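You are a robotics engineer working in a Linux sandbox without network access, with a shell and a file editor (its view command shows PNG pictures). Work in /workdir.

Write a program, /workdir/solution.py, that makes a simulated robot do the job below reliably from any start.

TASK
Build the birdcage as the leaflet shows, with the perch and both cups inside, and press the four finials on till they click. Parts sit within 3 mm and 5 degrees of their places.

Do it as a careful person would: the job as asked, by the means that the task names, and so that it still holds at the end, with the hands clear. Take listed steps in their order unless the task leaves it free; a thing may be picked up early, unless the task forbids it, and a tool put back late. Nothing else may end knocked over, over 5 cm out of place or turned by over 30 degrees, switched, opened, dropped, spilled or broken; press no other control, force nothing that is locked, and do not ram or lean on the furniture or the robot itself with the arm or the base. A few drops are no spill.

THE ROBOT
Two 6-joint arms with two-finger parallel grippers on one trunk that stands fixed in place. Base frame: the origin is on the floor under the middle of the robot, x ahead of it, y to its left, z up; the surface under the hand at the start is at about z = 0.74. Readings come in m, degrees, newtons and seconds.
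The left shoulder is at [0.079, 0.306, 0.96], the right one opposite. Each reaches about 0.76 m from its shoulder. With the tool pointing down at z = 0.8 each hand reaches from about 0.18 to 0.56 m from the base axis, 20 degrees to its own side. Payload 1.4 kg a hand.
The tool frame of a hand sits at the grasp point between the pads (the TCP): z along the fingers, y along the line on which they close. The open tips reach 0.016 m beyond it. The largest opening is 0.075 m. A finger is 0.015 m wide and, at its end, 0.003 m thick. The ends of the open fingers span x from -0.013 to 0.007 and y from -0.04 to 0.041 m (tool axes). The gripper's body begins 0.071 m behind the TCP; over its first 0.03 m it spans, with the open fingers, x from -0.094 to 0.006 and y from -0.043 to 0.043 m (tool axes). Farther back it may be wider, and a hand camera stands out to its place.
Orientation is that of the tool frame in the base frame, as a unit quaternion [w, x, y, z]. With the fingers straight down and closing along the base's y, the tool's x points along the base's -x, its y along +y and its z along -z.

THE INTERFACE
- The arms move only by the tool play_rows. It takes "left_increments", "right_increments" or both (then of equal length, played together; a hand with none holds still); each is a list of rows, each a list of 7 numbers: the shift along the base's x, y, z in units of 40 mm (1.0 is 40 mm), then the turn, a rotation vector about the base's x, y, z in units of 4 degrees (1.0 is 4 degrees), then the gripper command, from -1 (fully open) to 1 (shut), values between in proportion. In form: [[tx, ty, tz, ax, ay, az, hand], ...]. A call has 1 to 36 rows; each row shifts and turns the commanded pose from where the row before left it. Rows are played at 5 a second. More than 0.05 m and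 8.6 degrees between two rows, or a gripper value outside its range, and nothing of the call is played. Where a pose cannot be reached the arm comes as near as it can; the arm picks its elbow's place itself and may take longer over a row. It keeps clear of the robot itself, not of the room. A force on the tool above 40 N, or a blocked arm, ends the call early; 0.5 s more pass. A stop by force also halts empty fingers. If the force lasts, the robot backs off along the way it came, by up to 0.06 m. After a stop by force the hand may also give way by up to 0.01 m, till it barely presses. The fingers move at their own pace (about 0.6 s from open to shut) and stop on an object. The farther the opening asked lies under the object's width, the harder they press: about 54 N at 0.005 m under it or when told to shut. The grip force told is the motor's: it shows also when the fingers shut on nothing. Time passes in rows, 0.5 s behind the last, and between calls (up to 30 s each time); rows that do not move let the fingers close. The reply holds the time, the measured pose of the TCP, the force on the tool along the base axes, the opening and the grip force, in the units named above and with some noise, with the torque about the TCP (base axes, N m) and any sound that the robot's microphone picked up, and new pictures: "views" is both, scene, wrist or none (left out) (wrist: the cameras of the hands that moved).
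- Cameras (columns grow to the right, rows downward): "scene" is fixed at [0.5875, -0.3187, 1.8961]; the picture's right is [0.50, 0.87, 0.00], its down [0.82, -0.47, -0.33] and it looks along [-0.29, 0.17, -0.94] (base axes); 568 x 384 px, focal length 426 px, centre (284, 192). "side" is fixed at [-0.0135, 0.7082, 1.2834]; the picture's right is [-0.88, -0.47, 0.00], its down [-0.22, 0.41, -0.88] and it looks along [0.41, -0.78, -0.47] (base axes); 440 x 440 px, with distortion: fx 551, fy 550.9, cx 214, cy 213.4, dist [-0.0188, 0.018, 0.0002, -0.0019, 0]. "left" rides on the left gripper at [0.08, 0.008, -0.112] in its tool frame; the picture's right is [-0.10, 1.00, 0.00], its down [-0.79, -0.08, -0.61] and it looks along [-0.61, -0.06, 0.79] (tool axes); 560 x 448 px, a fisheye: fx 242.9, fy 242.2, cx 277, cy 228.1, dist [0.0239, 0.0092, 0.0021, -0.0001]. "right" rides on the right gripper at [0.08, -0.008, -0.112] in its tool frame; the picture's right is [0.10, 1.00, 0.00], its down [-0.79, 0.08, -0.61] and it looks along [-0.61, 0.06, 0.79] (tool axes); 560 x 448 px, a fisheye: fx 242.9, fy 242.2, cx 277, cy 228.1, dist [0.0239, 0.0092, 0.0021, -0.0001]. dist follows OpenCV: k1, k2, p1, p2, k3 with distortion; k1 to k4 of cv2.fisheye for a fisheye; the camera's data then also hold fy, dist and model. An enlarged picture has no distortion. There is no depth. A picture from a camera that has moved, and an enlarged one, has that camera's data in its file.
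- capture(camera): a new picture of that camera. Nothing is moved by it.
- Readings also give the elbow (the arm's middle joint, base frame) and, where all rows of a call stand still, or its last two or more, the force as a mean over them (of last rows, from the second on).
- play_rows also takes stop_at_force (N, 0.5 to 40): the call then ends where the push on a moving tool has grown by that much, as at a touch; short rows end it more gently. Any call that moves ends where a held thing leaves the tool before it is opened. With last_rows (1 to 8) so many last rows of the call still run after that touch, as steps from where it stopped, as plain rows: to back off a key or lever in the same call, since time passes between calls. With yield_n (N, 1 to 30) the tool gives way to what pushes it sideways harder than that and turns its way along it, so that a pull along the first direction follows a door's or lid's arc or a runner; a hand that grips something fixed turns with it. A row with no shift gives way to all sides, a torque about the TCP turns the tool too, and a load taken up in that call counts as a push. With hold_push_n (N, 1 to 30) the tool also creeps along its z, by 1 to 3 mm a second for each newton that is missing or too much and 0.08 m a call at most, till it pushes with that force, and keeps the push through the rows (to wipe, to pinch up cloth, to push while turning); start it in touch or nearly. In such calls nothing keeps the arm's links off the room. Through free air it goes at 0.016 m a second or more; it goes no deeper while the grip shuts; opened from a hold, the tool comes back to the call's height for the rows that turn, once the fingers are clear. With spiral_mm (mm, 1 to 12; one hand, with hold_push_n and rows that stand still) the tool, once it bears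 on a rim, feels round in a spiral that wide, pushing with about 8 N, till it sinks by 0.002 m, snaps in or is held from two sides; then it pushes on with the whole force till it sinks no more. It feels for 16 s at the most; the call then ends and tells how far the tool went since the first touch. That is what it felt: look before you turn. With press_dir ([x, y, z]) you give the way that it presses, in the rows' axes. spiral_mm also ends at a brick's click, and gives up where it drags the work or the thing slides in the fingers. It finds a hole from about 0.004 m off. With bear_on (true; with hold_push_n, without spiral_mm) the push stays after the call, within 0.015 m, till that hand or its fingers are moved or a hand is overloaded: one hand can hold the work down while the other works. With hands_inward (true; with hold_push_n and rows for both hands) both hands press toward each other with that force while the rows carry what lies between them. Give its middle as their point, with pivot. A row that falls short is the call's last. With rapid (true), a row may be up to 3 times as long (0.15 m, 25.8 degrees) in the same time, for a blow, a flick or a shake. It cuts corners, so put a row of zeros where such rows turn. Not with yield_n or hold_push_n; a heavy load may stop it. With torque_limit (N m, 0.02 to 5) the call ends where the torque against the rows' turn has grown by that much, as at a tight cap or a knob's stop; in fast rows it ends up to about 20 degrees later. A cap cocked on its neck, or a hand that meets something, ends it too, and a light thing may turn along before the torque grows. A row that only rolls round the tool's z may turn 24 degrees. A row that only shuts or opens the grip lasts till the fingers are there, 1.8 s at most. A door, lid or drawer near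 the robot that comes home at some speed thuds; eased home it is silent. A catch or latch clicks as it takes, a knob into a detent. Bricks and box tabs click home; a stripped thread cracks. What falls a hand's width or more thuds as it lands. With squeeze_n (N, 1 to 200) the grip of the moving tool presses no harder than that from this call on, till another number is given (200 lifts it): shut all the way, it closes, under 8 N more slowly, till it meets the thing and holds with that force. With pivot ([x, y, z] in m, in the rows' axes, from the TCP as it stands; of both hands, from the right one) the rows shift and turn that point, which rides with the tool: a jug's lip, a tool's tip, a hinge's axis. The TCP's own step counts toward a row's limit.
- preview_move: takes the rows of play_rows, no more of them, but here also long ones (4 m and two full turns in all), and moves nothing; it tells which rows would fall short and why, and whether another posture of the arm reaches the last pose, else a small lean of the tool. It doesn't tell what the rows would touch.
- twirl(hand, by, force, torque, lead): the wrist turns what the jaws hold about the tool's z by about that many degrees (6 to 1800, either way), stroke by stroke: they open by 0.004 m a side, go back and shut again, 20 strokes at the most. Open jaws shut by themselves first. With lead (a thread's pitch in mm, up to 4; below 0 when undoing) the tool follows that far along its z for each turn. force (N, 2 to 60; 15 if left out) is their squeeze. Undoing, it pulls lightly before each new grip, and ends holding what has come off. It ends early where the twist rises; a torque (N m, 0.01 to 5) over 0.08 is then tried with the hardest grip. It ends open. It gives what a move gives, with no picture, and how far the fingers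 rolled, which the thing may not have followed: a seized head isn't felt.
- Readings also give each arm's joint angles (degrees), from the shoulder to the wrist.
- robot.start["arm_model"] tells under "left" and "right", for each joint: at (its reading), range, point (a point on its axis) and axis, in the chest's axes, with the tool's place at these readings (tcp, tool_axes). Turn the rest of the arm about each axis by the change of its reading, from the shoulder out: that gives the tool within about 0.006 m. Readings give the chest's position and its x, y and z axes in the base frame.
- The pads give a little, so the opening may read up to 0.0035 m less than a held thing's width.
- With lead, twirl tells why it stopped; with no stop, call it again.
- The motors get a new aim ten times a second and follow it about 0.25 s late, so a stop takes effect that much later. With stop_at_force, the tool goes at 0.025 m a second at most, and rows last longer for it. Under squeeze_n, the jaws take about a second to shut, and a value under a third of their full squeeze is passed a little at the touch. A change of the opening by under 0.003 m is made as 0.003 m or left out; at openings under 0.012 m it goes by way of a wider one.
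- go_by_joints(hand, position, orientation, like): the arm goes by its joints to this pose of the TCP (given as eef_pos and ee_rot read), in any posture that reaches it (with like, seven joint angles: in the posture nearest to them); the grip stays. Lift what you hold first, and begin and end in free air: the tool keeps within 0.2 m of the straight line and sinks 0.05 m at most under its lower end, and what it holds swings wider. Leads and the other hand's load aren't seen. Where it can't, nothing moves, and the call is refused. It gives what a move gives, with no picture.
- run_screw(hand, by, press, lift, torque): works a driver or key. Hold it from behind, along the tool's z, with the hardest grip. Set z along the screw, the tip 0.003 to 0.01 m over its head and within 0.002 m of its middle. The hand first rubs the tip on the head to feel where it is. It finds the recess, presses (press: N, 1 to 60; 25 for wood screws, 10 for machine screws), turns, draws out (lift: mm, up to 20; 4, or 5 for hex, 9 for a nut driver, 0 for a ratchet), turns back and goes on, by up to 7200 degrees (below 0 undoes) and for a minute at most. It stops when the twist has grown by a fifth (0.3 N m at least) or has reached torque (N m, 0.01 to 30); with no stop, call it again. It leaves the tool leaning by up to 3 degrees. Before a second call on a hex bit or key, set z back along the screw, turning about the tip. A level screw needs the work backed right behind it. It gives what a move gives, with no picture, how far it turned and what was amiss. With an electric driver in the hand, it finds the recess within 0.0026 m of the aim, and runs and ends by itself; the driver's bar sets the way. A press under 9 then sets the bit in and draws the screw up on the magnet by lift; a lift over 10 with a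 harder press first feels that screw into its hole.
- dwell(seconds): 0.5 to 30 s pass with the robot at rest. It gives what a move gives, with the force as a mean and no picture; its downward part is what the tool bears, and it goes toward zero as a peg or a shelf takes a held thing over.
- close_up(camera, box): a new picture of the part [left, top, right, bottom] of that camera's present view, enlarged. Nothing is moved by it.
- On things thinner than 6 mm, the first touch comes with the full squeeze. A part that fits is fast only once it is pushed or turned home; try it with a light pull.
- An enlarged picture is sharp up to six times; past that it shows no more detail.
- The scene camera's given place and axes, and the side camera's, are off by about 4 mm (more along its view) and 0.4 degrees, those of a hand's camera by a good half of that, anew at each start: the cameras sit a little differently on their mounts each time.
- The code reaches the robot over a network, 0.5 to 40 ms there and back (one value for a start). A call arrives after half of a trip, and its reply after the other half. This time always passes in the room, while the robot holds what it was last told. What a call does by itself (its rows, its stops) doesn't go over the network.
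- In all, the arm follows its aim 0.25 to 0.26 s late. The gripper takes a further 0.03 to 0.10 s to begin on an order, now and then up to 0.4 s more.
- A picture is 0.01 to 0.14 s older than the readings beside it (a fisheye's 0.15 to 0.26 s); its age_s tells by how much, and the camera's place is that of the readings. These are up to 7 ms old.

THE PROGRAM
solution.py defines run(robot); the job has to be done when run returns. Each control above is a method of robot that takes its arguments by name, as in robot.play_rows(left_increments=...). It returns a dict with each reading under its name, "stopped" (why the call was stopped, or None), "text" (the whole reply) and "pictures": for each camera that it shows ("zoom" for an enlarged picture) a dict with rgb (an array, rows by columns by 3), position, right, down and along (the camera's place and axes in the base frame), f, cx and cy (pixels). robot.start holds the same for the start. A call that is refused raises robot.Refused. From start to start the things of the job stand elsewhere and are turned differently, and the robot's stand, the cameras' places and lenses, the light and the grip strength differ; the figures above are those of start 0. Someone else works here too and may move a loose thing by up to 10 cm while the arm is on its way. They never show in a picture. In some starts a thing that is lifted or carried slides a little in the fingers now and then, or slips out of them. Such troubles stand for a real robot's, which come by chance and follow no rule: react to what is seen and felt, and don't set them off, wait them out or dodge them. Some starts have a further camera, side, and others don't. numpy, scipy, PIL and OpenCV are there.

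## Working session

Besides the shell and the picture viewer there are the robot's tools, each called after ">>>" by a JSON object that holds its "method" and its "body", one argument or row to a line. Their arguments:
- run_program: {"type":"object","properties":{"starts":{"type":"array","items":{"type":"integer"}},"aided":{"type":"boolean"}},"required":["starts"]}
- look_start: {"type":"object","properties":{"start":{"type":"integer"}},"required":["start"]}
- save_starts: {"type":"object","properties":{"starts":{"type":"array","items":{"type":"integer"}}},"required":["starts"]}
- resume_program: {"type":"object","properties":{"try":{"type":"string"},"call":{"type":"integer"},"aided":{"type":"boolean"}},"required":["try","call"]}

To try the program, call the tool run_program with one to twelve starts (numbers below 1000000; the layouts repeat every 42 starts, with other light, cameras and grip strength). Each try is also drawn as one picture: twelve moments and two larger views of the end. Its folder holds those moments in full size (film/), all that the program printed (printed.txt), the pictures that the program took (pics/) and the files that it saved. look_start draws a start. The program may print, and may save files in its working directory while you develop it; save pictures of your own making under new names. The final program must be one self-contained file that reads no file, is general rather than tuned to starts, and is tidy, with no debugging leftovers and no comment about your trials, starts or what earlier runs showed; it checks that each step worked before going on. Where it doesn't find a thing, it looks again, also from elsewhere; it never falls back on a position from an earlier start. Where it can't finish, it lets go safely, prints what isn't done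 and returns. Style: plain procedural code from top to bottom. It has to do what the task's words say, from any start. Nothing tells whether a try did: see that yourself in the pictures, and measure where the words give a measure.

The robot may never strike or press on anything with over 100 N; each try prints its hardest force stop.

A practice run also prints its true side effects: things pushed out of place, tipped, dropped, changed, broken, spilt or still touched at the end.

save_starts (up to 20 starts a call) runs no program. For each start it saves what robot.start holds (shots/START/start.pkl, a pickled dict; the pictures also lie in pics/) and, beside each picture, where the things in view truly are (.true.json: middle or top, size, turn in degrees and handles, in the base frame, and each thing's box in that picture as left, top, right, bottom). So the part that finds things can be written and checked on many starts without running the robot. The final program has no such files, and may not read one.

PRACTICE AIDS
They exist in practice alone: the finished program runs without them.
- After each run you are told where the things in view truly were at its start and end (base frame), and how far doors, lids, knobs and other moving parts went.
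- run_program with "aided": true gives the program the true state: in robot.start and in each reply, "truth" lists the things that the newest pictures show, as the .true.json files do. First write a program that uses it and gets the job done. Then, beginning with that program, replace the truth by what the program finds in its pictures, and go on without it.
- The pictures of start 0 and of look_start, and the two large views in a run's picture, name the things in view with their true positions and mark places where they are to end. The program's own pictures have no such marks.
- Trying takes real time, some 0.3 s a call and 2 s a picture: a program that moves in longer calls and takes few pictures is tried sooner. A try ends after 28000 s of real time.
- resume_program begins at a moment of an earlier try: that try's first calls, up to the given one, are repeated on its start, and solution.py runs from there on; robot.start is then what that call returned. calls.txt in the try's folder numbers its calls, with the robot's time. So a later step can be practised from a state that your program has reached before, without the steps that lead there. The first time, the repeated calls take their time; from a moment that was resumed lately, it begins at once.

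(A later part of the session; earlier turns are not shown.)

```bash
cd /workdir && sed -n 505,965p solution.py
```

```text
# ---------------------------------------------------------------- pictures

def camera(picture):
    """A picture with its camera's pose as a matrix."""
    T = np.eye(4)
    u, _, v = np.linalg.svd(np.array([picture['right'], picture['down'], picture['along']]).T)
    T[:3, :3], T[:3, 3] = u @ v, picture['position']
    return dict(picture, T=T, fy=picture.get('fy', picture['f']), model=picture.get('model'), maps={})


def bend(cam, theta):
    return theta * (1 + sum(k * theta ** (2 * i + 2) for i, k in enumerate(cam['dist'])))


def project(cam, points):
    p = (np.asarray(points) - cam['T'][:3, 3]) @ cam['T'][:3, :3]
    if cam['model'] == 'fisheye':
        r = np.hypot(p[..., 0], p[..., 1]) + 1e-12
        xy = p[..., :2] * (bend(cam, np.arctan2(r, p[..., 2])) / r)[..., None]
    else:
        xy = p[..., :2] / np.maximum(p[..., 2:], 1e-4)
    return xy * [cam['f'], cam['fy']] + [cam['cx'] - 0.5, cam['cy'] - 0.5]


def ray(cam, pixels):
    xy = (np.asarray(pixels, float) - [cam['cx'] - 0.5, cam['cy'] - 0.5]) / [cam['f'], cam['fy']]
    r = norm(xy)[..., None] + 1e-12
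    theta = np.arctan(r)
    if cam['model'] == 'fisheye':
        theta = r
        for _ in range(6):
            theta = theta * r / bend(cam, theta)
    return np.concatenate([xy / r * np.sin(theta), np.cos(theta)], -1) @ cam['T'][:3, :3].T


def on_level(cam, pixels, z):
    d = ray(cam, pixels)
    return cam['T'][:3, 3] + d * (z - cam['T'][2, 3]) / np.minimum(d[..., 2:], -1e-6)


def in_frame(cam, pixels, border=3):
    rows, columns = cam['rgb'].shape[:2]
    inside = (pixels > border).all(-1) & (pixels < [columns - 1 - border, rows - 1 - border]).all(-1)
    if cam['model'] == 'fisheye':
        inside &= norm(pixels - [cam['cx'], cam['cy']]) < 272 - border
    return inside


def colour_map(cam, colour):
    """How well each pixel fits a material's colour, from 0 to 1."""
    if colour not in cam['maps']:
        if 'hsv' not in cam['maps']:
            smooth = cv2.GaussianBlur(cam['rgb'].astype(np.float32), (0, 0), 0.8)
            cam['maps']['hsv'] = cv2.cvtColor(smooth / 255, cv2.COLOR_RGB2HSV)
        hue, saturation, value = cv2.split(cam['maps']['hsv'])
        middle, width, soft, least, most, darkest, brightest = HUES[colour]
        like = np.clip((width - np.abs(wrap(hue - middle, 360))) / soft + 1, 0, 1)
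        like *= np.clip(np.minimum(saturation - least, most - saturation) / 0.1 + 1, 0, 1)
        like *= np.clip(np.minimum(value / darkest, brightest / (value + 1e-3)) * 2 - 1, 0, 1)
        cam['maps'][colour] = like.astype(np.float32)
    return cam['maps'][colour]


def toned(cam):
    """The picture on a scale that gives edges in the shade their due."""
    if 'toned' not in cam['maps']:
        cam['maps']['toned'] = cv2.GaussianBlur(np.sqrt(cam['rgb'].astype(np.float32) + 6), (0, 0), 0.7)
    return cam['maps']['toned']


def sample(image, pixels):
    flat = pixels.reshape(len(pixels), -1, 2).astype(np.float32)
    values = cv2.remap(image, flat[..., 0], flat[..., 1], cv2.INTER_LINEAR, borderMode=cv2.BORDER_REPLICATE)
    return values.reshape(pixels.shape[:-1] + image.shape[2:])


# ---------------------------------------------------------------- fitting shapes to pictures

def hidden(eye, points, bodies, grow=-0.25 * MM):
    """Which points the bodies, as (shape, pose), hide from the eye."""
    result = np.zeros(len(points), bool)
    for part, T in bodies:
        back = inv(T)
        start = apply(back, eye)
        way = apply(back, points) - start
        length2 = (way * way).sum(1)
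        for s in part['solids']:
            to = s['middle'] - start
            along = np.clip(way @ to / length2, 0, 1)
            near = np.nonzero((norm(along[:, None] * way - to) < s['radius'] + abs(grow)) & ~result)[0]
            if len(near):
                height = s['planes'][:, :3] @ start + s['planes'][:, 3] - grow - part.get('blur', 0)
                rate = way[near] @ s['planes'][:, :3].T
                t = -height / np.where(np.abs(rate) < 1e-12, 1e-12, rate)
                first = np.where(rate < 0, t, 0).max(1)
                last = np.where(rate >= 0, t, 1).min(1)
                result[near] = (first < last) & (first < 1) & (first > 0)
    return result


def outline_points(eye, part, T):
    """Points of a body's edges that face the eye: place, tangent, way into the material, colour."""
    e = apply(inv(T), eye)
    p, tangent, n1, n2, colour = np.split(part['edges'], [3, 6, 9, 12], 1)
    view = unit(e - p)
    f1, f2 = (view * n1).sum(1), (view * n2).sum(1)
    front, back = np.where((f1 > f2)[:, None], n1, n2), np.where((f1 > f2)[:, None], n2, n1)
    inward = -unit(back - front * (back * front).sum(1, keepdims=True))
    blunt = (n1 * n2).sum(1) > 0.8      # such an edge shows only as an outline
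    rows = [np.c_[p, tangent, inward, colour][np.where(blunt, f1 * f2 < 0, np.maximum(f1, f2) > 0.08)]]
    middle, axis, r, nr, nz, colour = np.split(part['turned'], [3, 6, 7, 8, 9], 1)
    height = ((e - middle) * axis).sum(1, keepdims=True)
    across = e - middle - height * axis
    cosine = (r - nz * height / np.maximum(nr, 1e-6)) / (norm(across)[:, None] + 1e-9)
    sine = np.sqrt(np.maximum(1 - cosine ** 2, 0))
    for sign in (1, -1):
        out = unit(across) * cosine + np.cross(axis, unit(across)) * sine * sign
        p, normal = middle + r * out, nr * out + nz * axis
        rows.append(np.c_[p, unit(np.cross(normal, e - p)), -normal, colour][sine[:, 0] > 0.1])
    rows = np.vstack(rows)
    rows[:, :3] = apply(T, rows[:, :3])
    rows[:, 3:6], rows[:, 6:9] = rows[:, 3:6] @ T[:3, :3].T, rows[:, 6:9] @ T[:3, :3].T
    return rows


def expected_edges(cam, bodies, others, twists):
    """Where a picture should show the bodies' edges, and how the twists would move them."""
    eye = cam['T'][:3, 3]
    rows = np.vstack([outline_points(eye, part, T) for part, T in bodies])
    rows = rows[in_frame(cam, project(cam, rows[:, :3]))]
    rows = rows[~hidden(eye, rows[:, :3], bodies + others)]
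    p = rows[:, :3]
    pixels = project(cam, p)
    slope = np.stack([project(cam, p + 1e-5 * a) - pixels for a in (X, Y, Z)], -1) / 1e-5
    along = np.einsum('nij,nj->ni', slope, rows[:, 3:6])
    across = unit(along)[:, ::-1] * [1, -1]
    across *= np.sign(np.einsum('nij,nj,ni->n', slope, rows[:, 6:9], across) + 1e-12)[:, None]
    motion = twists[None, :, :3] + np.cross(twists[None, :, 3:], p[:, None])
    keep = norm(along) > 0.2 * np.linalg.norm(slope, axis=(1, 2))
    return {'pixels': pixels[keep], 'across': across[keep], 'colour': rows[keep, 9].astype(int),
            'moves': np.einsum('nij,nmj->nim', slope, motion)[keep]}


def edge_maps(cam, colour, level):
    """For 16 directions, how strong an edge with this colour on its inner side lies near each spot."""
    key = (colour, level)
    if key not in cam['maps']:
        if level == 0:
            gx, gy = (cv2.Sobel(toned(cam), cv2.CV_32F, *d, scale=0.125) for d in ((1, 0), (0, 1)))
            xx, xy, yy = (gx * gx).sum(-1), (gx * gy).sum(-1), (gy * gy).sum(-1)
            total, like, maps = xx + yy + 1e-9, colour_map(cam, COLOURS[colour]), []
            broad = np.sqrt(sum((cv2.GaussianBlur(g, (0, 0), 2.5) ** 2).sum(-1) for g in (gx, gy)))
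            sharp = np.maximum(np.sqrt(total) - broad, 0) * 1.5
            strength = sharp ** 2 / (sharp ** 2 + FAINT ** 2)
            for c, s in zip(np.cos(np.arange(16) * np.pi / 8), np.sin(np.arange(16) * np.pi / 8)):
                share = (c * c * xx + 2 * c * s * xy + s * s * yy) / total
                inner = np.roll(like, (-round(2 * s), -round(2 * c)), (0, 1))
                outer = np.roll(like, (round(2 * s), round(2 * c)), (0, 1))
                share *= share
                maps.append(cv2.convertScaleAbs(strength * share * share * (0.1 + inner * (0.9 - 0.3 * outer)),
                                                alpha=FULL_EDGE))
        else:
            finer = edge_maps(cam, colour, level - 1)
            maps = [cv2.dilate(m, np.ones((2, 2)), anchor=(0, 0))[::2, ::2].copy() for m in finer['sharp']]
        soft = [cv2.scaleAdd(m, 0.3, cv2.GaussianBlur(cv2.dilate(m, np.ones((3, 3))), (0, 0), 0.8)) for m in maps]
        cam['maps'][key] = {'sharp': maps, 'soft': np.array(soft)}
    return cam['maps'][key]


def match(cam, e, pick, guesses, level):
    """For each guess of the twists' amounts, how many of the picked edges then lie on the picture's."""
    score = np.zeros(len(guesses))
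    for colour in np.unique(e['colour'][pick]):
        k = pick[e['colour'][pick] == colour]
        maps = edge_maps(cam, colour, level)['soft']
        bins = np.round(np.arctan2(e['across'][k, 1], e['across'][k, 0]) / (np.pi / 8)).astype(int) % 16
        u, v = (np.clip((e['pixels'][k, i] + 0.5 + guesses @ e['moves'][k, i].T) / 2 ** level,
                        0, maps.shape[2 - i] - 1).astype(int) for i in (0, 1))
        score += maps[bins, v, u].sum(1) / FULL_EDGE
    return score


def search(views, count=600):
    """The amounts of the twists that lay the expected edges best on the pictures' edges."""
    picks = [RNG.permutation(len(e['pixels']))[:260] for _, e in views]
    moves = np.vstack([np.einsum('ni,nim->nm', e['across'][k], e['moves'][k]) for (_, e), k in zip(views, picks)])
    metric = moves.T @ moves / len(moves)
    size = len(metric)
    top = int(np.clip(np.log2(np.sqrt(np.trace(metric)) / 1.5 + 1e-9), 0, 4))
    guesses = np.vstack([np.zeros(size), RNG.normal(size=(3 * count, size)) * 1.2])
    for level in [top] + list(range(top, -1, -1)) + [0]:
        score = -0.004 * (guesses ** 2).sum(1)
        score += sum(match(cam, e, pick, guesses, level) for (cam, e), pick in zip(views, picks)) / len(moves)
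        best = guesses[np.argsort(-score)[:count // 15]]
        spread = np.linalg.cholesky(inv(metric * size / (1.3 * 2 ** level) ** 2 + 3 * np.eye(size)))
        steps = RNG.normal(size=(count, size)) @ spread.T * RNG.uniform(0.3, 1.2, (count, 1))
        guesses = np.vstack([best, best[(RNG.random(count) ** 2 * len(best)).astype(int)] + steps])
    return best[0]


def measure(cam, e, span):
    """How far across each expected edge the picture's edge lies (pixels), and how clear it is."""
    steps = np.arange(-span - 4, span + 4.1, 0.5)
    along = e['across'][:, ::-1] * [1, -1]
    spots = e['pixels'][:, None] + steps[:, None] * e['across'][:, None]
    profile = sum(sample(toned(cam), spots + k * along[:, None]) for k in (-2, -1, 0, 1, 2)) / 5
    slope = norm(profile[:, 2:] - profile[:, :-2])
    inner = np.zeros(spots.shape[:2])
    for colour in np.unique(e['colour']):
        k = e['colour'] == colour
        inner[k] = sample(colour_map(cam, COLOURS[colour]), spots[k] + 2 * e['across'][k, None])
    a, b, c = slope[:, 5:-7], slope[:, 6:-6], slope[:, 7:-5]
    sharp = np.maximum(b - np.minimum(slope[:, :-12], slope[:, 12:]), 0) * 1.2
    offset = steps[7:-7] + 0.25 * (a - c) / np.minimum(a - 2 * b + c, -1e-9)
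    clear = ((b >= a) & (b > c)) * sharp ** 2 / (sharp ** 2 + FAINT ** 2) * (0.25 + 0.75 * inner[:, 7:-7])
    pick = (clear * b ** 0.3 * np.exp(-(steps[7:-7] / span) ** 2)).argmax(1)
    rows = np.arange(len(pick))
    return np.clip(offset[rows, pick], -span - 1, span + 1), clear[rows, pick]


def fit(cams, bodies, twists, others=()):
    """Move the bodies together, along the twists, onto their edges in the pictures.

    Gives the motion, the share of the edges that were found, their number and what is still unsure."""
    amounts, size = np.zeros(len(twists)), len(twists)
    result = {'move': np.eye(4), 'share': 0.0, 'count': 0, 'unsure': twists, 'twist': np.zeros(6)}
    for span in (0, 0, 3, 2, 1.5, 1.5):        # two wide searches, then ever closer measurements
        move = twist(amounts @ twists)
        moved = [(part, move @ T) for part, T in bodies]
        views = [(cam, expected_edges(cam, moved, list(others) + cam.get('screens', []), twists)) for cam in cams]
        views = [(cam, e) for cam, e in views if len(e['pixels']) > 3]
        if sum(len(e['pixels']) for _, e in views) < 12:
            return result
        if span == 0:
            scale = 0.35 if amounts.any() else 1.0
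            amounts = amounts + scale * search([(cam, dict(e, moves=e['moves'] * scale)) for cam, e in views])
            continue
        offset, clear = np.hstack([measure(cam, e, span) for cam, e in views])
        moves = np.vstack([np.einsum('ni,nim->nm', e['across'], e['moves']) for _, e in views])
        step = np.zeros(size)
        for width in (span, span / 2, span / 3, span / 3):
            weight = clear / (1 + ((offset - moves @ step) / width) ** 2) ** 2 / PIXEL_NOISE ** 2
            information = (moves.T * weight) @ moves + np.eye(size)
            step = np.linalg.solve(information, moves.T @ (weight * offset) - amounts)
        amounts = amounts + step
    found = clear * (np.abs(offset - moves @ step) < 0.9)
    return {'move': twist(amounts @ twists), 'share': found.mean(), 'count': len(found), 'twist': amounts @ twists,
            'unsure': np.linalg.cholesky(inv(information)).T @ twists}


# ---------------------------------------------------------------- moving the arms

ARMS = {}       # per hand: commanded and read pose, grip, load, and the errors of its readings
THINGS = {}     # name -> pose, of all that stands on the table or in the cage
PLACED = {}     # name -> pose on the cage's floor, of the parts that are built in
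FALLEN = set()  # names of the things that have got out of hand, and may lie any way up
SPOILT = []     # tool poses of the grasps that have led to a mishap
BEFORE = {}     # name -> the picture from above, just before that part was taken from the rack

# The errors: joint offsets, a twist of the base, a twist of the tool, and one that holds only nearby.
ERROR_SPREAD = np.r_[np.array([1.5, 2.5, 2.5, 3.5, 2.5, 2.5]) * DEG, [7 * MM] * 3, [0.4 * DEG] * 3,
                     [3 * MM] * 3, [0.7 * DEG] * 3, [1.2 * MM] * 3, [0.3 * DEG] * 3]
PARKED = np.array([60, -30, 110, 70, 0, 0]) * DEG


class Trouble(Exception):
    """A step went wrong and has to be looked at anew."""


def reading(reply, hand):
    T = shift(reply[hand + '_eef_pos'])
    T[:3, :3] = Rotation.from_quat(np.roll(reply[hand + '_ee_rot'], -1)).as_matrix()
    return T


def take_readings(reply):
    for hand, arm in ARMS.items():
        arm.update(read=reading(reply, hand), opening=reply[hand + '_opening'],
                   force=np.array(reply[hand + '_force']))


def true_tool(hand, q=None, error=None):
    """Where the tool really is at these joint readings, by default the present ones."""
    e = ARMS[hand]['error'] if error is None else error
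    q = joints(hand, ARMS[hand]['read']) if q is None else q
    return twist(e[6:12]) @ frames(hand, q + e[:6])[-1] @ twist(e[12:18] + e[18:])


def posture(hand, T):
    """The joint readings that really bring the tool to these poses."""
    e = ARMS[hand]['error']
    return joints(hand, inv(twist(e[6:12])) @ T @ inv(twist(e[12:18] + e[18:]))) - e[:6]


def play(robot, hand, postures, **options):
    """Command the postures, one a row; gives the reason if the robot stopped early."""
    arm, rows = ARMS[hand], []
    if leeway(np.array(postures)).min() < min(leeway(aimed(hand)), 0) - DEG:
        raise Trouble(f'the {hand} arm cannot reach so far')
    for T in frames(hand, np.array(postures))[-1]:
        way, swing = (T - arm['aim'])[:3, 3], rotation_of(T @ inv(arm['aim']))
        rows.append([*way / 0.04, *swing / (4 * DEG), arm['grip']])
        arm['aim'] = T
    for k in range(0, len(rows), 36):
        reply = robot.play_rows(**{hand + '_increments': np.array(rows[k:k + 36]).tolist()}, **options)
        take_readings(reply)
        arm['heard'] += reply['text']
        stopped = reply['stopped'] or ('out of reach' if 'out of reach' in reply['text'] else None)
        if stopped:
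            arm['aim'] = arm['read']
        if arm['load'] and arm['opening'] < grip_of(arm['load'][0])['width'] / 2:
            name, arm['load'] = arm['load'][0], None
            FALLEN.add(name)
            raise Trouble(f'the {name} slipped out of the fingers')
        if stopped:
            return stopped
    return None


def aimed(hand):
    return joints(hand, ARMS[hand]['aim'])


def between(a, b, count):
    """Poses from just after a up to b on the straight line."""
    way = rotation_of(b @ inv(a))
    return np.array([shift(s * (b[:3, 3] - a[:3, 3])) @ about(a[:3, 3], s * way) @ a
                     for s in (np.arange(count) + 1) / count])


def paced(hand, path, step):
    """Rows along a chain of postures, gentle at both ends."""
    dense = np.vstack([np.linspace(a, b, 30, endpoint=False) for a, b in zip(path, path[1:])] + [path[-1]])
    T = frames(hand, dense)[-1]
    turns = Rotation.from_matrix(T[1:, :3, :3] @ np.swapaxes(T[:-1, :3, :3], 1, 2)).magnitude()
    turns = np.maximum(turns, np.abs(np.diff(dense, axis=0)).max(1))
    cost = np.r_[0, np.cumsum(np.maximum(norm(np.diff(T[:, :3, 3], axis=0)) / step, turns / (7 * DEG)))]
    speeds = [min(1, 0.35 * (k + 1), 0.35 * (count - k)) for count in [int(cost[-1]) + 3] for k in range(count)]
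    marks = np.cumsum(speeds) / sum(speeds) * cost[-1]
    return np.stack([np.interp(marks, cost, column) for column in dense.T], 1)


def go(robot, hand, path, step=0.035):
    """Move through free air along a chain of postures."""
    stopped = play(robot, hand, paced(hand, [aimed(hand), *path], step))
    if stopped:
        raise Trouble(f'the {hand} arm was stopped: {stopped}')
    arm = ARMS[hand]        # the robot's own aim creeps away from the sum of the rows, so follow it
    arm['aim'] = between(arm['aim'], arm['read'], 4)[0]


def line(robot, hand, T, step=0.015):
    go(robot, hand, posture(hand, between(true_tool(hand, aimed(hand)), T, 6)), step)


def set_grip(robot, hand, opening, **options):
    ARMS[hand]['grip'] = float(np.clip(1 - 2 * opening / WIDEST, -1, 1))
    return play(robot, hand, [aimed(hand)], **options)


def bodies_of(names):
    return [(shape_of(name), THINGS[name]) for name in names]


def arm_bodies(hand, q=None):
    e = ARMS[hand]['error']
    links = frames(hand, (joints(hand, ARMS[hand]['read']) if q is None else q) + e[:6])
    return [(part, twist(e[6:12]) @ links[k]) for k, part in ARM_BULK.items()]


def load_pose(hand):
    return true_tool(hand) @ ARMS[hand]['load'][1]


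def load_bodies(hand):
    return [(shape_of(ARMS[hand]['load'][0]), load_pose(hand))] if ARMS[hand]['load'] else []


def toppled(name):
    """Whether a part of the rack lies on its side, or lay so when it was picked up."""
    poses = [arm['plan']['start'] for arm in ARMS.values() if arm['load'] and arm['load'][0] == name]
    return name in IN_RACK and (poses + [THINGS.get(name, np.eye(4))])[0][2, 2] < 0.75


def other(hand):
    return 'left' if hand == 'right' else 'right'


def obstacles(*but):
    return [TABLE_TOP, TRUNK] + bodies_of(name for name in THINGS if name not in but)


def surroundings(hand):
    return obstacles() + arm_bodies(other(hand)) + load_bodies(other(hand))


def room_for(hand, q, opening, bodies, load=None):
    """The least gap that the arm and its load, as (name, pose in the tool), leave in each posture.

    The robot guards its trunk by its readings, so postures that read as near to it count as tight."""
    e, balls = ARMS[hand]['error'], hand_balls(hand, opening)
    as_read = gap(carried(frames(hand, q)[-1], balls), [TRUNK])
    if load:
        balls = np.vstack([balls, carried(load[1], part_balls(shape_of(load[0])))])
    return np.min([np.maximum(as_read, as_read / 2 + 4.5 * MM),
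                   gap(carried(true_tool(hand, q), balls), bodies + [SHOULDERS]),
                   gap(carried(twist(e[6:12]), arm_balls(hand, q + e[:6])), bodies)], 0)


def free_path(hand, goal, margin):
    """Postures that lead to the goal, straight or by a way point or two; None if none are found.

    They keep a margin to everything, which may shrink toward the ends."""
    arm, start = ARMS[hand], aimed(hand)
    bodies = surroundings(hand)
    ends = np.array([start, goal])
    end_room, end_place = room_for(hand, ends, arm['opening'], bodies, arm['load']), true_tool(hand, ends)[:, :3, 3]

    def clear(a, b):
        q = np.linspace(a, b, int(np.abs(b - a).max() / (2 * DEG)) + 2)
        away = norm(true_tool(hand, q)[:, None, :3, 3] - end_place)
        need = np.minimum((np.minimum(end_room, end_room * 0.7) - MM + 7.5 * margin * away).min(1), margin)
        return all((room_for(hand, q[k], arm['opening'], bodies, arm['load']) > need[k]).all()
                   for k in (slice(2, None, 5), slice(None)) if len(q[k]))

    if clear(start, goal):
        return [goal]
    reached = [[start], [goal]]
    for attempt in range(400):
        side = attempt % 2
        wide = min(attempt / 60, 1.5)
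        T = shift(RNG.normal(size=3) * 0.05 * wide + Z * (0.03 + 0.012 * (attempt % 17))) @ true_tool(hand, ends[side])
        way = posture(hand, T) + RNG.normal(size=6) * 0.1 * wide
        if leeway(way) < 0:
            way = ends[side] + (PARKED * [0, 1, 1, 1, 1, 1] - ends[side]) * [0, 1, 1, 1, 1, 0] * RNG.uniform(0.1, 1)
        if clear(ends[side], way):
            reached[side].append(way)
            for across in reached[1 - side][:1] + reached[1 - side][1:][-3:]:
                if clear(way, across):
                    return [across, way, goal] if side else [way, across, goal]
    return None


def travel(robot, hand, goal):
    """Go to a posture by a roomy way, resting at its corners; big loads, which may sag and swing, get more room."""
    load = ARMS[hand]['load']
    if np.abs(goal - aimed(hand)).max() < 1.5 * DEG:
        return
    margins = (0.048, 0.04, 0.03, 0.02) if load and load[0] in [*IN_RACK, 'roof'] else (0.03, 0.02)
    path = next(filter(None, (free_path(hand, goal, margin) for margin in margins)), None)
    if not path:
        raise Trouble(f'the {hand} arm finds no free way')
    for corner in path:
        go(robot, hand, [corner], 0.03 if load else 0.04)


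def park(robot, hand):
    travel(robot, hand, PARKED * [SIDE[hand], 1, 1, 1, 1, 1])


# ---------------------------------------------------------------- looking with a hand's camera
```

```bash
cd /workdir && sed -n 965,1405p solution.py
```

```text
# ---------------------------------------------------------------- looking with a hand's camera

def enlarged(robot, name, cam, points):
    """A close-up of a camera's view that holds these points."""
    pixels = project(cam, points)
    rows, columns = cam['rgb'].shape[:2]
    aspect, least = (np.array([columns / rows, 1]), 26) if name == 'scene' else (np.ones(2), 42)
    half = min(max((np.ptp(pixels, axis=0) / aspect).max() / 2 + 6, least), rows / 2.7) * aspect
    middle = np.clip((pixels.min(0) + pixels.max(0)) / 2, half, [columns, rows] - half)
    reply = robot.close_up(camera=name, box=[int(v) for v in (*(middle - half), *(middle + half))])
    return dict(camera(reply['pictures']['zoom']), T=cam['T'], screens=cam['screens'])


def corners_of(bodies):
    return np.vstack([apply(T, s['corners']) for part, T in bodies for s in part['solids']])


def mount(hand, cams):
    """Give pictures of a hand the camera's true place, and the fingers and other arm as screens."""
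    arm, tool = ARMS[hand], true_tool(hand)
    fingers = dict(finger_shape(arm['opening'] / MM / 2), blur=1.5 * MM)
    for cam in cams:
        cam.update(T=tool @ arm['mount'], screens=[(fingers, tool)] + arm_bodies(other(hand)))
    return cams


def snapshot(robot, hand):
    cam = camera(robot.capture(camera=hand)['pictures'][hand])
    ARMS[hand]['read'] = cam['T'] @ inv(ARMS[hand]['told mount'])
    return mount(hand, [cam])[0]


def find_mount(hand, picture):
    """Where a hand's camera really sits, from the open fingers in its picture."""
    arm, cam = ARMS[hand], camera(picture)
    arm['told mount'] = cam['T'] = inv(arm['read']) @ cam['T']
    fits = [fit([cam], [(finger_shape(37.45), np.eye(4))], freedom(cam['T'], [2.5] * 3, [0.25] * 3)) for _ in range(3)]
    arm['mount'] = inv(max(fits, key=lambda f: f['share'])['move']) @ cam['T']


def error_slopes(hand):
    """The twist of the true tool for a unit of each error."""
    e, back = ARMS[hand]['error'], inv(true_tool(hand))
    moves = [true_tool(hand, error=e + 1e-6 * step) @ back for step in np.eye(len(e))]
    return np.array([np.r_[T[:3, 3], T[2, 1], T[0, 2], T[1, 0]] for T in moves]).T / 1e-6


def forget_nearby(hand):
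    """What was learnt about the error nearby fades as the arm moves on."""
    arm, q = ARMS[hand], joints(hand, ARMS[hand]['read'])
    keep = np.r_[np.ones(18), [np.exp(-norm(q - arm['looked from']) - 0.01)] * 6]
    arm['error'] = arm['error'] * keep
    arm['doubt'] = arm['doubt'] * np.outer(keep, keep) + np.diag((1 - keep ** 2) * ERROR_SPREAD ** 2)
    arm['looked from'] = q


def locate(hand, cams, names, slack, least=0.4):
    """Fit things to a hand's pictures, and share the correction between the arm's errors and their place.

    Slack is how far (mm) the things may have slid on the table, all together."""
    arm = ARMS[hand]
    forget_nearby(hand)
    mount(hand, cams)
    bodies, slopes = bodies_of(names), error_slopes(hand)
    middle = corners_of(bodies).mean(0)
    size = norm((corners_of(bodies) - middle)[:, :2]).max()
    own = freedom(shift(middle), (slack, slack, 0), (0, 0, min(slack * MM / size / DEG, 15)))
    spread = slopes @ arm['doubt'] @ slopes.T + own.T @ own
    twists = np.linalg.cholesky(spread).T
    screens = [PLATFORM] + bodies_of(name for name in THINGS if name not in names)
    screens += load_bodies(hand) + load_bodies(other(hand))
    found = fit(cams, bodies, twists, screens)
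    for scale in (1.6, 3, 2.2):
        wider = fit(cams, bodies, twists * scale, screens) if found['share'] < 0.6 else found
        found = wider if wider['share'] > found['share'] + 0.015 * scale else found
    if found['share'] < least:
        return False
    seen = np.linalg.solve(spread, found['twist'])
    slid = twist(own.T @ own @ seen)
    tool = slid @ inv(found['move']) @ true_tool(hand)
    gain = arm['doubt'] @ slopes.T @ inv(spread)
    arm['error'] = arm['error'] - arm['doubt'] @ slopes.T @ seen
    arm['doubt'] = arm['doubt'] - gain @ (spread - found['unsure'].T @ found['unsure']) @ gain.T
    for _ in range(2):
        rest = inv(true_tool(hand)) @ tool
        arm['error'][18:] += np.r_[rest[:3, 3], rotation_of(rest)]
    for name in names:
        THINGS[name] = slid @ THINGS[name]
    mount(hand, cams)
    return True


def viewpoints(hand, point, distances, room, tilts=(-15, 0, 15, 30, 45)):
    """Clear postures from which the hand looks at a point."""
    poses = [shift(point) @ pointing(yaw, tilt) @ shift(0, 0, -d) for yaw in np.arange(24) * 15 * DEG
             for tilt in np.array(tilts) * DEG for d in distances]
    q = posture(hand, np.array(poses))
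    q = q[leeway(q) > 10 * DEG]
    return q[room_for(hand, q, WIDEST, surroundings(hand)) > room] if len(q) else q


def calibrate(robot, hand, sights):
    """Learn an arm's errors by looking at things whose places are known, from postures far apart."""
    used = []
    for names, slack in sights:
        options = viewpoints(hand, corners_of(bodies_of(names)).mean(0), (0.15, 0.2, 0.25), 0.045)
        options = options[np.abs(options[:, 5]) < 75 * DEG]
        if len(options):
            apart = np.min([norm((options - q) * [1, 1, 1, 1, 1, 0.5]) for q in used], 0) if used else leeway(options)
            travel(robot, hand, options[apart.argmax()])
            if locate(hand, [snapshot(robot, hand)], names, slack):
                used.append(aimed(hand))
    if not used:
        lose('floor')


# ---------------------------------------------------------------- finding things from above

WORK_AREA = ((0.13, 0.76), (-0.8, 0.62))      # in x and in y


def landing(cam, points, height, bases):
    """The spots on the table, or on top of one of the bases, that show at these points from this height over them."""
    pixels = project(cam, points)
    spots = on_level(cam, pixels, TABLE + height)
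    for part, T in sorted(bodies_of(bases), key=lambda body: body[1][2, 3]):
        low, high = part['blocks'][0]
        higher = on_level(cam, pixels, T[2, 3] + high[2] + height)
        local = apply(inv(T), higher)
        spots = np.where(((local > low) & (local < high))[..., :2].all(-1, keepdims=True), higher, spots)
    return spots - height * Z


def covered(cam, points, bases=()):
    """Which points are out of the picture, or show behind or in front of a known thing other than the bases."""
    beyond = landing(cam, points, 2 * MM, bases) + 2 * MM * Z
    screens = [PLATFORM] + bodies_of(THINGS) + cam['screens']
    far = norm(points - cam['T'][:3, 3]) > cam.get('range', np.inf)
    return far | ~in_frame(cam, project(cam, points)) | hidden(cam['T'][:3, 3], beyond, screens)


def scan(cam, bodies, yaws, count, bases):
    """The likeliest few places for bodies that are given in a frame standing on the table."""
    size = norm(corners_of(bodies)[:, :2]).max()
    cell, grain = (0.11, 0.005) if size > 0.05 else (0.05, 0.002)
    colours = np.unique(np.hstack([part['edges'][:, 12] for part, _ in bodies])).astype(int)
    fits = np.max([colour_map(cam, COLOURS[c]) for c in colours], 0)
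    coloured = on_level(cam, np.argwhere(fits > 0.3)[:, ::-1], TABLE + 0.01)[:, :2]
    shifts = np.array(list(itertools.product(np.arange(-0.55 * cell, 0.55 * cell, grain), repeat=2)))
    found = []
    for middle in itertools.product(*(np.arange(low, high, cell) + cell / 2 for low, high in WORK_AREA)):
        if (np.abs(coloured - middle).max(1) < cell / 2 + size / 4).sum() < (100 if size > 0.05 else 2):
            continue
        spots = np.c_[shifts + middle, np.full(len(shifts), TABLE + 0.008)]
        free = shifts[~covered(cam, spots, bases)]
        level = int(np.clip(np.log2(grain * cam['f'] / norm(spots[0] - cam['T'][:3, 3])) + 0.6, 0, 3))
        for yaw in yaws if len(free) else []:
            moved = [(part, place(*middle, TABLE, yaw) @ T) for part, T in bodies]
            e = expected_edges(cam, moved, [], np.eye(6)[:2])
            pick = RNG.permutation(len(e['pixels']))[:200]
            if len(pick) > 20:
                score = match(cam, e, pick, free, level) / (len(pick) + 30)
                found.append((score.max(), *(free[score.argmax()] + middle), yaw))
    best = []
    for _, x, y, yaw in sorted(found, reverse=True):
        if len(best) < count and all(np.hypot(x - T[0, 3], y - T[1, 3]) > min(size, 0.04) for T in best):
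            best.append(place(x, y, TABLE, yaw))
    return best


def overlap(cam, part, T):
    """How well a body's silhouette and the patch of its colour round it cover each other, from 0 to 1."""
    hull = cv2.convexHull((project(cam, corners_of([(part, T)])) * 16).astype(np.int32))
    inside = cv2.fillConvexPoly(np.zeros(cam['rgb'].shape[:2], np.float32), hull, 1, shift=4)
    size = int(np.sqrt(inside.sum()) / 3) * 2 + 1
    seen = colour_map(cam, COLOURS[int(part['edges'][0, 12])]) * cv2.dilate(inside, np.ones((size, size)))
    return np.minimum(seen, inside).sum() / (np.maximum(seen, inside).sum() + 1)


def examine(robot, source, cam, guess, variants, favour=0.0):
    """Fit each variant of a thing to a close-up round a guess: the best one's share, index and place."""
    bodies = [[(part, guess @ T) for part, T in variant] for variant in variants]
    zoom = enlarged(robot, source, cam, corners_of(sum(bodies, [])))
    size = norm(corners_of(variants[0])[:, :2]).max()
    ahead = unit(guess[:3, 3] - cam['T'][:3, 3])
    twists = np.vstack([freedom(guess, (4, 4, 0), (0, 0, min(0.3 / size, 20))), np.r_[ahead * 6 * MM, 0, 0, 0]])
    fits = [fit([zoom], variant, twists, [PLATFORM] + bodies_of(THINGS)) for variant in bodies]
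    covers = [overlap(zoom, variant[0][0], f['move'] @ variant[0][1]) for f, variant in zip(fits, bodies)]
    k = int(np.argmax(np.array([f['share'] for f in fits]) + 2.5 * np.array(covers) + favour))
    T = fits[k]['move'] @ guess
    T = place(*on_level(cam, project(cam, T[:3, 3]), guess[2, 3]), yaw_of(T))
    return max(fits[k]['share'] * min(fits[k]['count'] / 40, 1), covers[k] - 0.3), k, T


def rests_of(name):
    """The ways a loose thing may lie on the table: the yaws to scan, and the poses to tell apart up close."""
    if name in FINIALS or name in CUPS and name in FALLEN:
        return np.arange(0, 360, 45), [turn(a * DEG * Z) @ lying(name) for a in range(0, 360, 60)] + [np.eye(4)]
    yaws = {'floor': np.arange(0, 180, 8), 'roof': np.arange(0, 180, 8), 'leaflet': np.arange(-15, 16, 5)}
    return yaws.get(name, [0]), [np.eye(4)] + [turn(np.pi * Z)] * (name == 'floor')


def parts_on(name):
    return {'rack': {part: IN_RACK[part] for part in racked()}, 'floor': PLACED}.get(name, {})


def enter(name, T):
    THINGS.update({name: T, **{part: T @ seat for part, seat in parts_on(name).items()}})


def spot(robot, source, cam, names):
    """Look for things of one kind in a picture, and enter those that are found."""
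    names = [name for name in names if name not in [*THINGS, *PLACED, *in_hand()]]
    if not names:
        return
    yaws, rests = rests_of(names[0])
    variants = [[(shape_of(name), rest @ T) for name, T in {names[0]: np.eye(4), **parts_on(names[0])}.items()]
                for rest in rests]
    bases = [base for base in ('floor', 'rack', 'roof') if base in THINGS and FALLEN & {*names} & {*CUPS, *FINIALS}]
    alike = bodies_of(name for name in [*FINIALS, 'door panel'] if name in THINGS and names[0] in FINIALS)
    doubtful = []
    for guess in scan(cam, variants[0], np.array(yaws) * DEG, len(names) + 3, bases):
        point = guess[:3, 3] + 0.008 * Z
        if names and not covered(cam, point[None], bases)[0]:
            guess[:3, 3] = landing(cam, point, 0.008, bases)
            share, k, T = examine(robot, source, cam, guess, variants)
            if hidden(cam['T'][:3, 3], T[None, :3, 3] + 0.008 * Z, alike, 8 * MM)[0]:
                continue
            if share > 0.55 and vacant(T):
                enter(names.pop(0), T @ rests[k])
            elif share > 0.35 and not any(norm((tried - T)[:2, 3]) < 0.025 for tried in SPOILT):
                doubtful.append((share, T, rests[k]))
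    for _, T, rest in sorted(doubtful, key=lambda d: -d[0]):
        if names and vacant(T):
            enter(names.pop(0), T @ rest)


def vacant(T):
    """Whether no known thing takes up this spot."""
    return gap(carried(T, np.array([[0, 0, 0.008, 0.0]])), bodies_of(THINGS)) > 3 * MM


def from_above(robot):
    for hand in ARMS:
        park(robot, hand)
    cam = camera(robot.capture(camera='scene')['pictures']['scene'])
    return dict(cam, screens=arm_bodies('left') + arm_bodies('right'))


def spot_all(robot, source, cam):
    for names in (['floor'], ['roof'], ['leaflet'], ['rack'], ['water cup'], FINIALS, ['seed cup']):
        spot(robot, source, cam, names)


def in_hand():
    return [arm['load'][0] for arm in ARMS.values() if arm['load']]


def racked():
    """The parts that ought to stand in the rack."""
    return [name for name in IN_RACK if name not in [*PLACED, *FALLEN, *in_hand()]]


def tumbled():
    """The parts of the rack that have got out of hand and are still to be fitted."""
    return [name for name in IN_RACK if name in FALLEN and name not in PLACED]


def missing():
    return [name for name in ['floor', 'rack', 'roof', *IN_RACK, *CUPS, *FINIALS] if name not in [*THINGS, *in_hand()]]


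def footing(name, T):
    """The level frame under a thing at this pose, on the table or on whatever it has landed on."""
    level = corners_of([(shape_of(name), T)])[:, 2].min()
    return place(*apply(T, grip_of(name)['point'])[:2], level if level > TABLE + 6 * MM else TABLE, yaw_of(T))


def loose():
    return [name for name in ['roof', *CUPS, *FINIALS] if name in THINGS and name not in PLACED
            and (name in FALLEN or footing(name, THINGS[name])[2, 3] == TABLE)]


def forget_moved(robot, cam):
    """Forget the loose things that a picture from above no longer shows at their places."""
    for name in loose():
        T = THINGS.pop(name)
        guess = footing(name, T)
        if covered(cam, guess[None, :3, 3] + 0.008 * Z)[0] \
                or examine(robot, 'scene', cam, guess, [[(shape_of(name), inv(guess) @ T)]])[0] > 0.4:
            THINGS[name] = T


def search_by_hand(robot, above):
    """Look for what is missing with the hands' cameras, above all where the picture from above is blind.

    The second row of views is low, so that it shows what has got under the robot's platform."""
    spots = np.array([(*xy, TABLE + 0.008) for xy in itertools.product(*(np.arange(*s, 0.02) for s in WORK_AREA))])
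    blind, screens = spots[covered(above, spots)], [PLATFORM] + bodies_of(THINGS)
    rows = (0.28, (0.22, 0.3)), (0.31, (0.08, 0.12)), (0.45, (0.22, 0.3)), (0.6, (0.22, 0.3))
    for (x, distances), y in itertools.product(rows, (-0.15, -0.45, 0.15)):
        hand = 'left' if y > 0 else 'right'
        options = viewpoints(hand, (x, y, TABLE), distances, 0.045) if missing() and not ARMS[hand]['load'] else []
        if len(options):
            near = blind[norm(blind[:, :2] - (x, y)) < 0.25]
            unseen = np.array([(hidden(T[:3, 3], near, screens) | (unit(near - T[:3, 3]) @ T[:3, 2] < 0.55)).sum()
                               for T in true_tool(hand, options) @ ARMS[hand]['mount']])
            score = np.minimum(leeway(options), 0.5) - 0.02 * unseen + RNG.normal(size=len(options)) * 0.1
            park(robot, other(hand))
            travel(robot, hand, options[score.argmax()])
            spot_all(robot, hand, dict(snapshot(robot, hand), range=0.52))


# ---------------------------------------------------------------- finding posts, panels and a perch that have fallen

def middle_of(name):
    corners = corners_of([(shape_of(name), np.eye(4))])
    return (corners.min(0) + corners.max(0)) / 2


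def grounded(name, yaw, lean, roll=0.0):
    """A part's pose with its middle over the origin and its lowest point at level zero."""
    T = turn(yaw * Z) @ turn(lean * X) @ turn(roll * Z) @ shift(-middle_of(name))
    return shift(-corners_of([(shape_of(name), T)])[:, 2].min() * Z) @ T


def rolls_of(name):
    """The turns about a part's upright axis that only its grooves would show."""
    return [turn(k * 90 * DEG * Z) for k in range(4 if name in POSTS else 1)]


def rummage(cam, name, spots):
    """The likeliest few of many random poses, lying, leaning or standing, for a part over one of these spots."""
    found, middle = [], spots.mean(0)
    for _ in range(1200):
        lean, roll = RNG.normal(size=2) * RNG.choice((0, 0.25, 0.6)) * [1, 0.4]
        lean = RNG.choice((90 * DEG + lean, lean / 2), p=(0.85, 0.15))
        rolls = rolls_of(name)
        T = shift(middle) @ grounded(name, RNG.uniform(0, 2 * np.pi), lean, roll) @ rolls[RNG.integers(len(rolls))]
        e = expected_edges(cam, [(shape_of(name), T)], [], np.eye(6)[:3])
        pick = np.unique(np.c_[e['pixels'] // 10, e['across'].round()], axis=0, return_index=True)[1]
        score = match(cam, e, pick, spots - middle, 2) - 0.35 * len(pick)
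        found.append((score.max(), shift(spots[score.argmax()] - middle) @ T))
    return [T for _, T in sorted(found, key=lambda f: -f[0])[:10]]


def trace(cam, name, guesses, spread):
    """Fit a part, free to move any way (by mm and degrees), from each guess; the best supported fits come first."""
    screens, fits = [PLATFORM] + bodies_of(thing for thing in THINGS if thing != name), []
    for T in guesses:
        twists = freedom(T @ shift(middle_of(name)), [spread] * 3, [spread] * 3)
        found = fit([cam], [(shape_of(name), T)], twists, screens)
        support = found['count'] * (found['share'] - 0.35) * (1 + 0.1 * T[2, 2])        # upright is likelier
        fits.append(dict(found, support=support, pose=found['move'] @ T))
    return sorted(fits, key=lambda found: -found['support'])


def find_fallen(robot, above, name):
    """Look for a part wherever the picture from above has changed since it left the rack; gives its pose, or None."""
    change = np.clip(norm(toned(above) - toned(BEFORE[name])) / 0.8 - 1, 0, 1)
    change = cv2.dilate(cv2.medianBlur(change, 3), np.ones((3, 3)))
    pixels = np.moveaxis(np.indices(change.shape)[::-1], 0, -1)
    places, (low, high) = on_level(above, pixels, TABLE), np.transpose(WORK_AREA)
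    left, fits = change * ((places[..., :2] > low) & (places[..., :2] < high)).all(-1), []
    ends = np.arange(0, 360, 90 if name in PANELS else 180) * DEG
    flips = [about(middle_of(name), end * Y) @ roll for end in ends for roll in rolls_of(name)]
    while left.sum() > 100 and len(fits) < 4:
        middle = places.reshape(-1, 3)[cv2.GaussianBlur(left, (0, 0), 14).argmax()]
        left = left * (norm(places - middle) > 0.09)
        zoom = enlarged(robot, 'scene', above, middle + 0.13 * np.array([X, -X, Y, -Y]))
        new = sample(change, project(above, on_level(zoom, pixels, TABLE)))
        zoom['maps'] = {colour: colour_map(zoom, colour) * new for colour in ('wood', 'tenon', 'cream')}
        spots = on_level(zoom, pixels[::8, ::8][cv2.dilate(new, np.ones((61, 61)))[::8, ::8] > 0], TABLE)
        best = trace(zoom, name, rummage(zoom, name, spots), 6)[:3]
        best = trace(zoom, name, [found['pose'] @ flip for found in best for flip in flips], 4)[:3]
        fits.append(trace(zoom, name, [found['pose'] for found in best] * 2, 4)[0])
    best = max(fits, key=lambda found: found['support'], default=None)
    if not best or best['support'] < 25 or best['share'] < 0.55:
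        return None
    sight = above['T'][:3, 3] - best['pose'][:3, 3]     # the picture tells little of depth, but nothing is in the table
    sunk = max(TABLE - corners_of([(shape_of(name), best['pose'])])[:, 2].min(), 0)
    return shift(sunk * sight / sight[2]) @ best['pose']


def groove_sign(cam, T):
    """How much the middle of a post's side toward x differs in shade from its flanks; middling if it is not in view."""
    whole = bulk(((-10, -10, 0), (10, 10, POST_HEIGHT)), ((-5, -5, 0), (5, 5, POST_HEIGHT + 21)))
    eye, signs = cam['T'][:3, 3], []
    for face, spots in ((X, [(10, z) for z in range(45, POST_HEIGHT, 8)]), (Z, [(x, POST_HEIGHT) for x in (7, 8, 9)])):
        points = apply(T, np.array([[(x, y, z) for y in (-7.2, 7.2, -2.8, 0, 2.8)] for x, z in spots]) * MM)
        seen = ~hidden(eye, np.vstack(points), [(whole, T), *cam['screens']]).reshape(-1, 5).any(1)
        seen &= unit(eye - points[:, 3]) @ T[:3, :3] @ face > 0.15
        flanks, middle = np.split(np.log(sample(toned(cam), project(cam, points))).mean(-1), [2], 1)
        contrast = np.maximum(flanks.min(1) - middle.min(1), middle.max(1) - flanks.max(1))
        signs += [np.median(contrast[seen])] if seen.any() else []
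    return max(signs, default=0.15)


def see_fallen(robot, hand, name, spread):
    """Look with a hand's camera at how a fallen part really rests; gives by how much it was thought turned."""
    expected, cam = THINGS.pop(name), snapshot(robot, hand)
    best = trace(cam, name, [trace(cam, name, [expected] * 3, spread)[0]['pose']], spread / 2)[0]
    if best['share'] < 0.4:
        raise Trouble(f'the {name} is not where it was')
    T, middle = best['pose'], middle_of(name)
    if name in POSTS and T[2, 2] > 0.75 and spread > 2:
        signs = np.array([groove_sign(cam, T @ roll) for roll in rolls_of(name)])
        T = T @ rolls_of(name)[np.argmax(signs + np.roll(signs, -1) + [0.04, 0, 0, 0])]
    THINGS[name] = T if angle(T[:3, 2], Z) > 4 * DEG else place(*apply(T, middle), yaw_of(T)) @ shift(-middle)
    return norm(rotation_of(T @ inv(expected)))


# ---------------------------------------------------------------- taking stock

def survey(robot, anew=False):
    """Find whatever is not known, from above and failing that with the hands' cameras."""
    if not (missing() or anew):
        return
    above = from_above(robot)
    forget_moved(robot, above)
    spot_all(robot, 'scene', above)
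    for name in [name for name in missing() if name in tumbled() and 'rack' in THINGS]:
        T = find_fallen(robot, above, name)     # where nothing has changed, it may have dropped back into its slot
        THINGS[name] = THINGS['rack'] @ IN_RACK[name] if T is None else T
    search_by_hand(robot, above)
    if missing():
        raise Trouble('nowhere to be seen: ' + ', '.join(missing()))


def wake(robot):
    for table in (THINGS, PLACED, FALLEN, SPOILT, BEFORE):
        table.clear()
    for hand in SIDE:
        T = reading(robot.start, hand)
        ARMS[hand] = {'aim': T, 'grip': -1.0, 'load': None, 'heard': '', 'error': np.zeros(len(ERROR_SPREAD)),
                      'doubt': np.diag(ERROR_SPREAD ** 2), 'looked from': joints(hand, T)}
    take_readings(robot.start)
    for hand in SIDE:
        find_mount(hand, robot.start['pictures'][hand])
```

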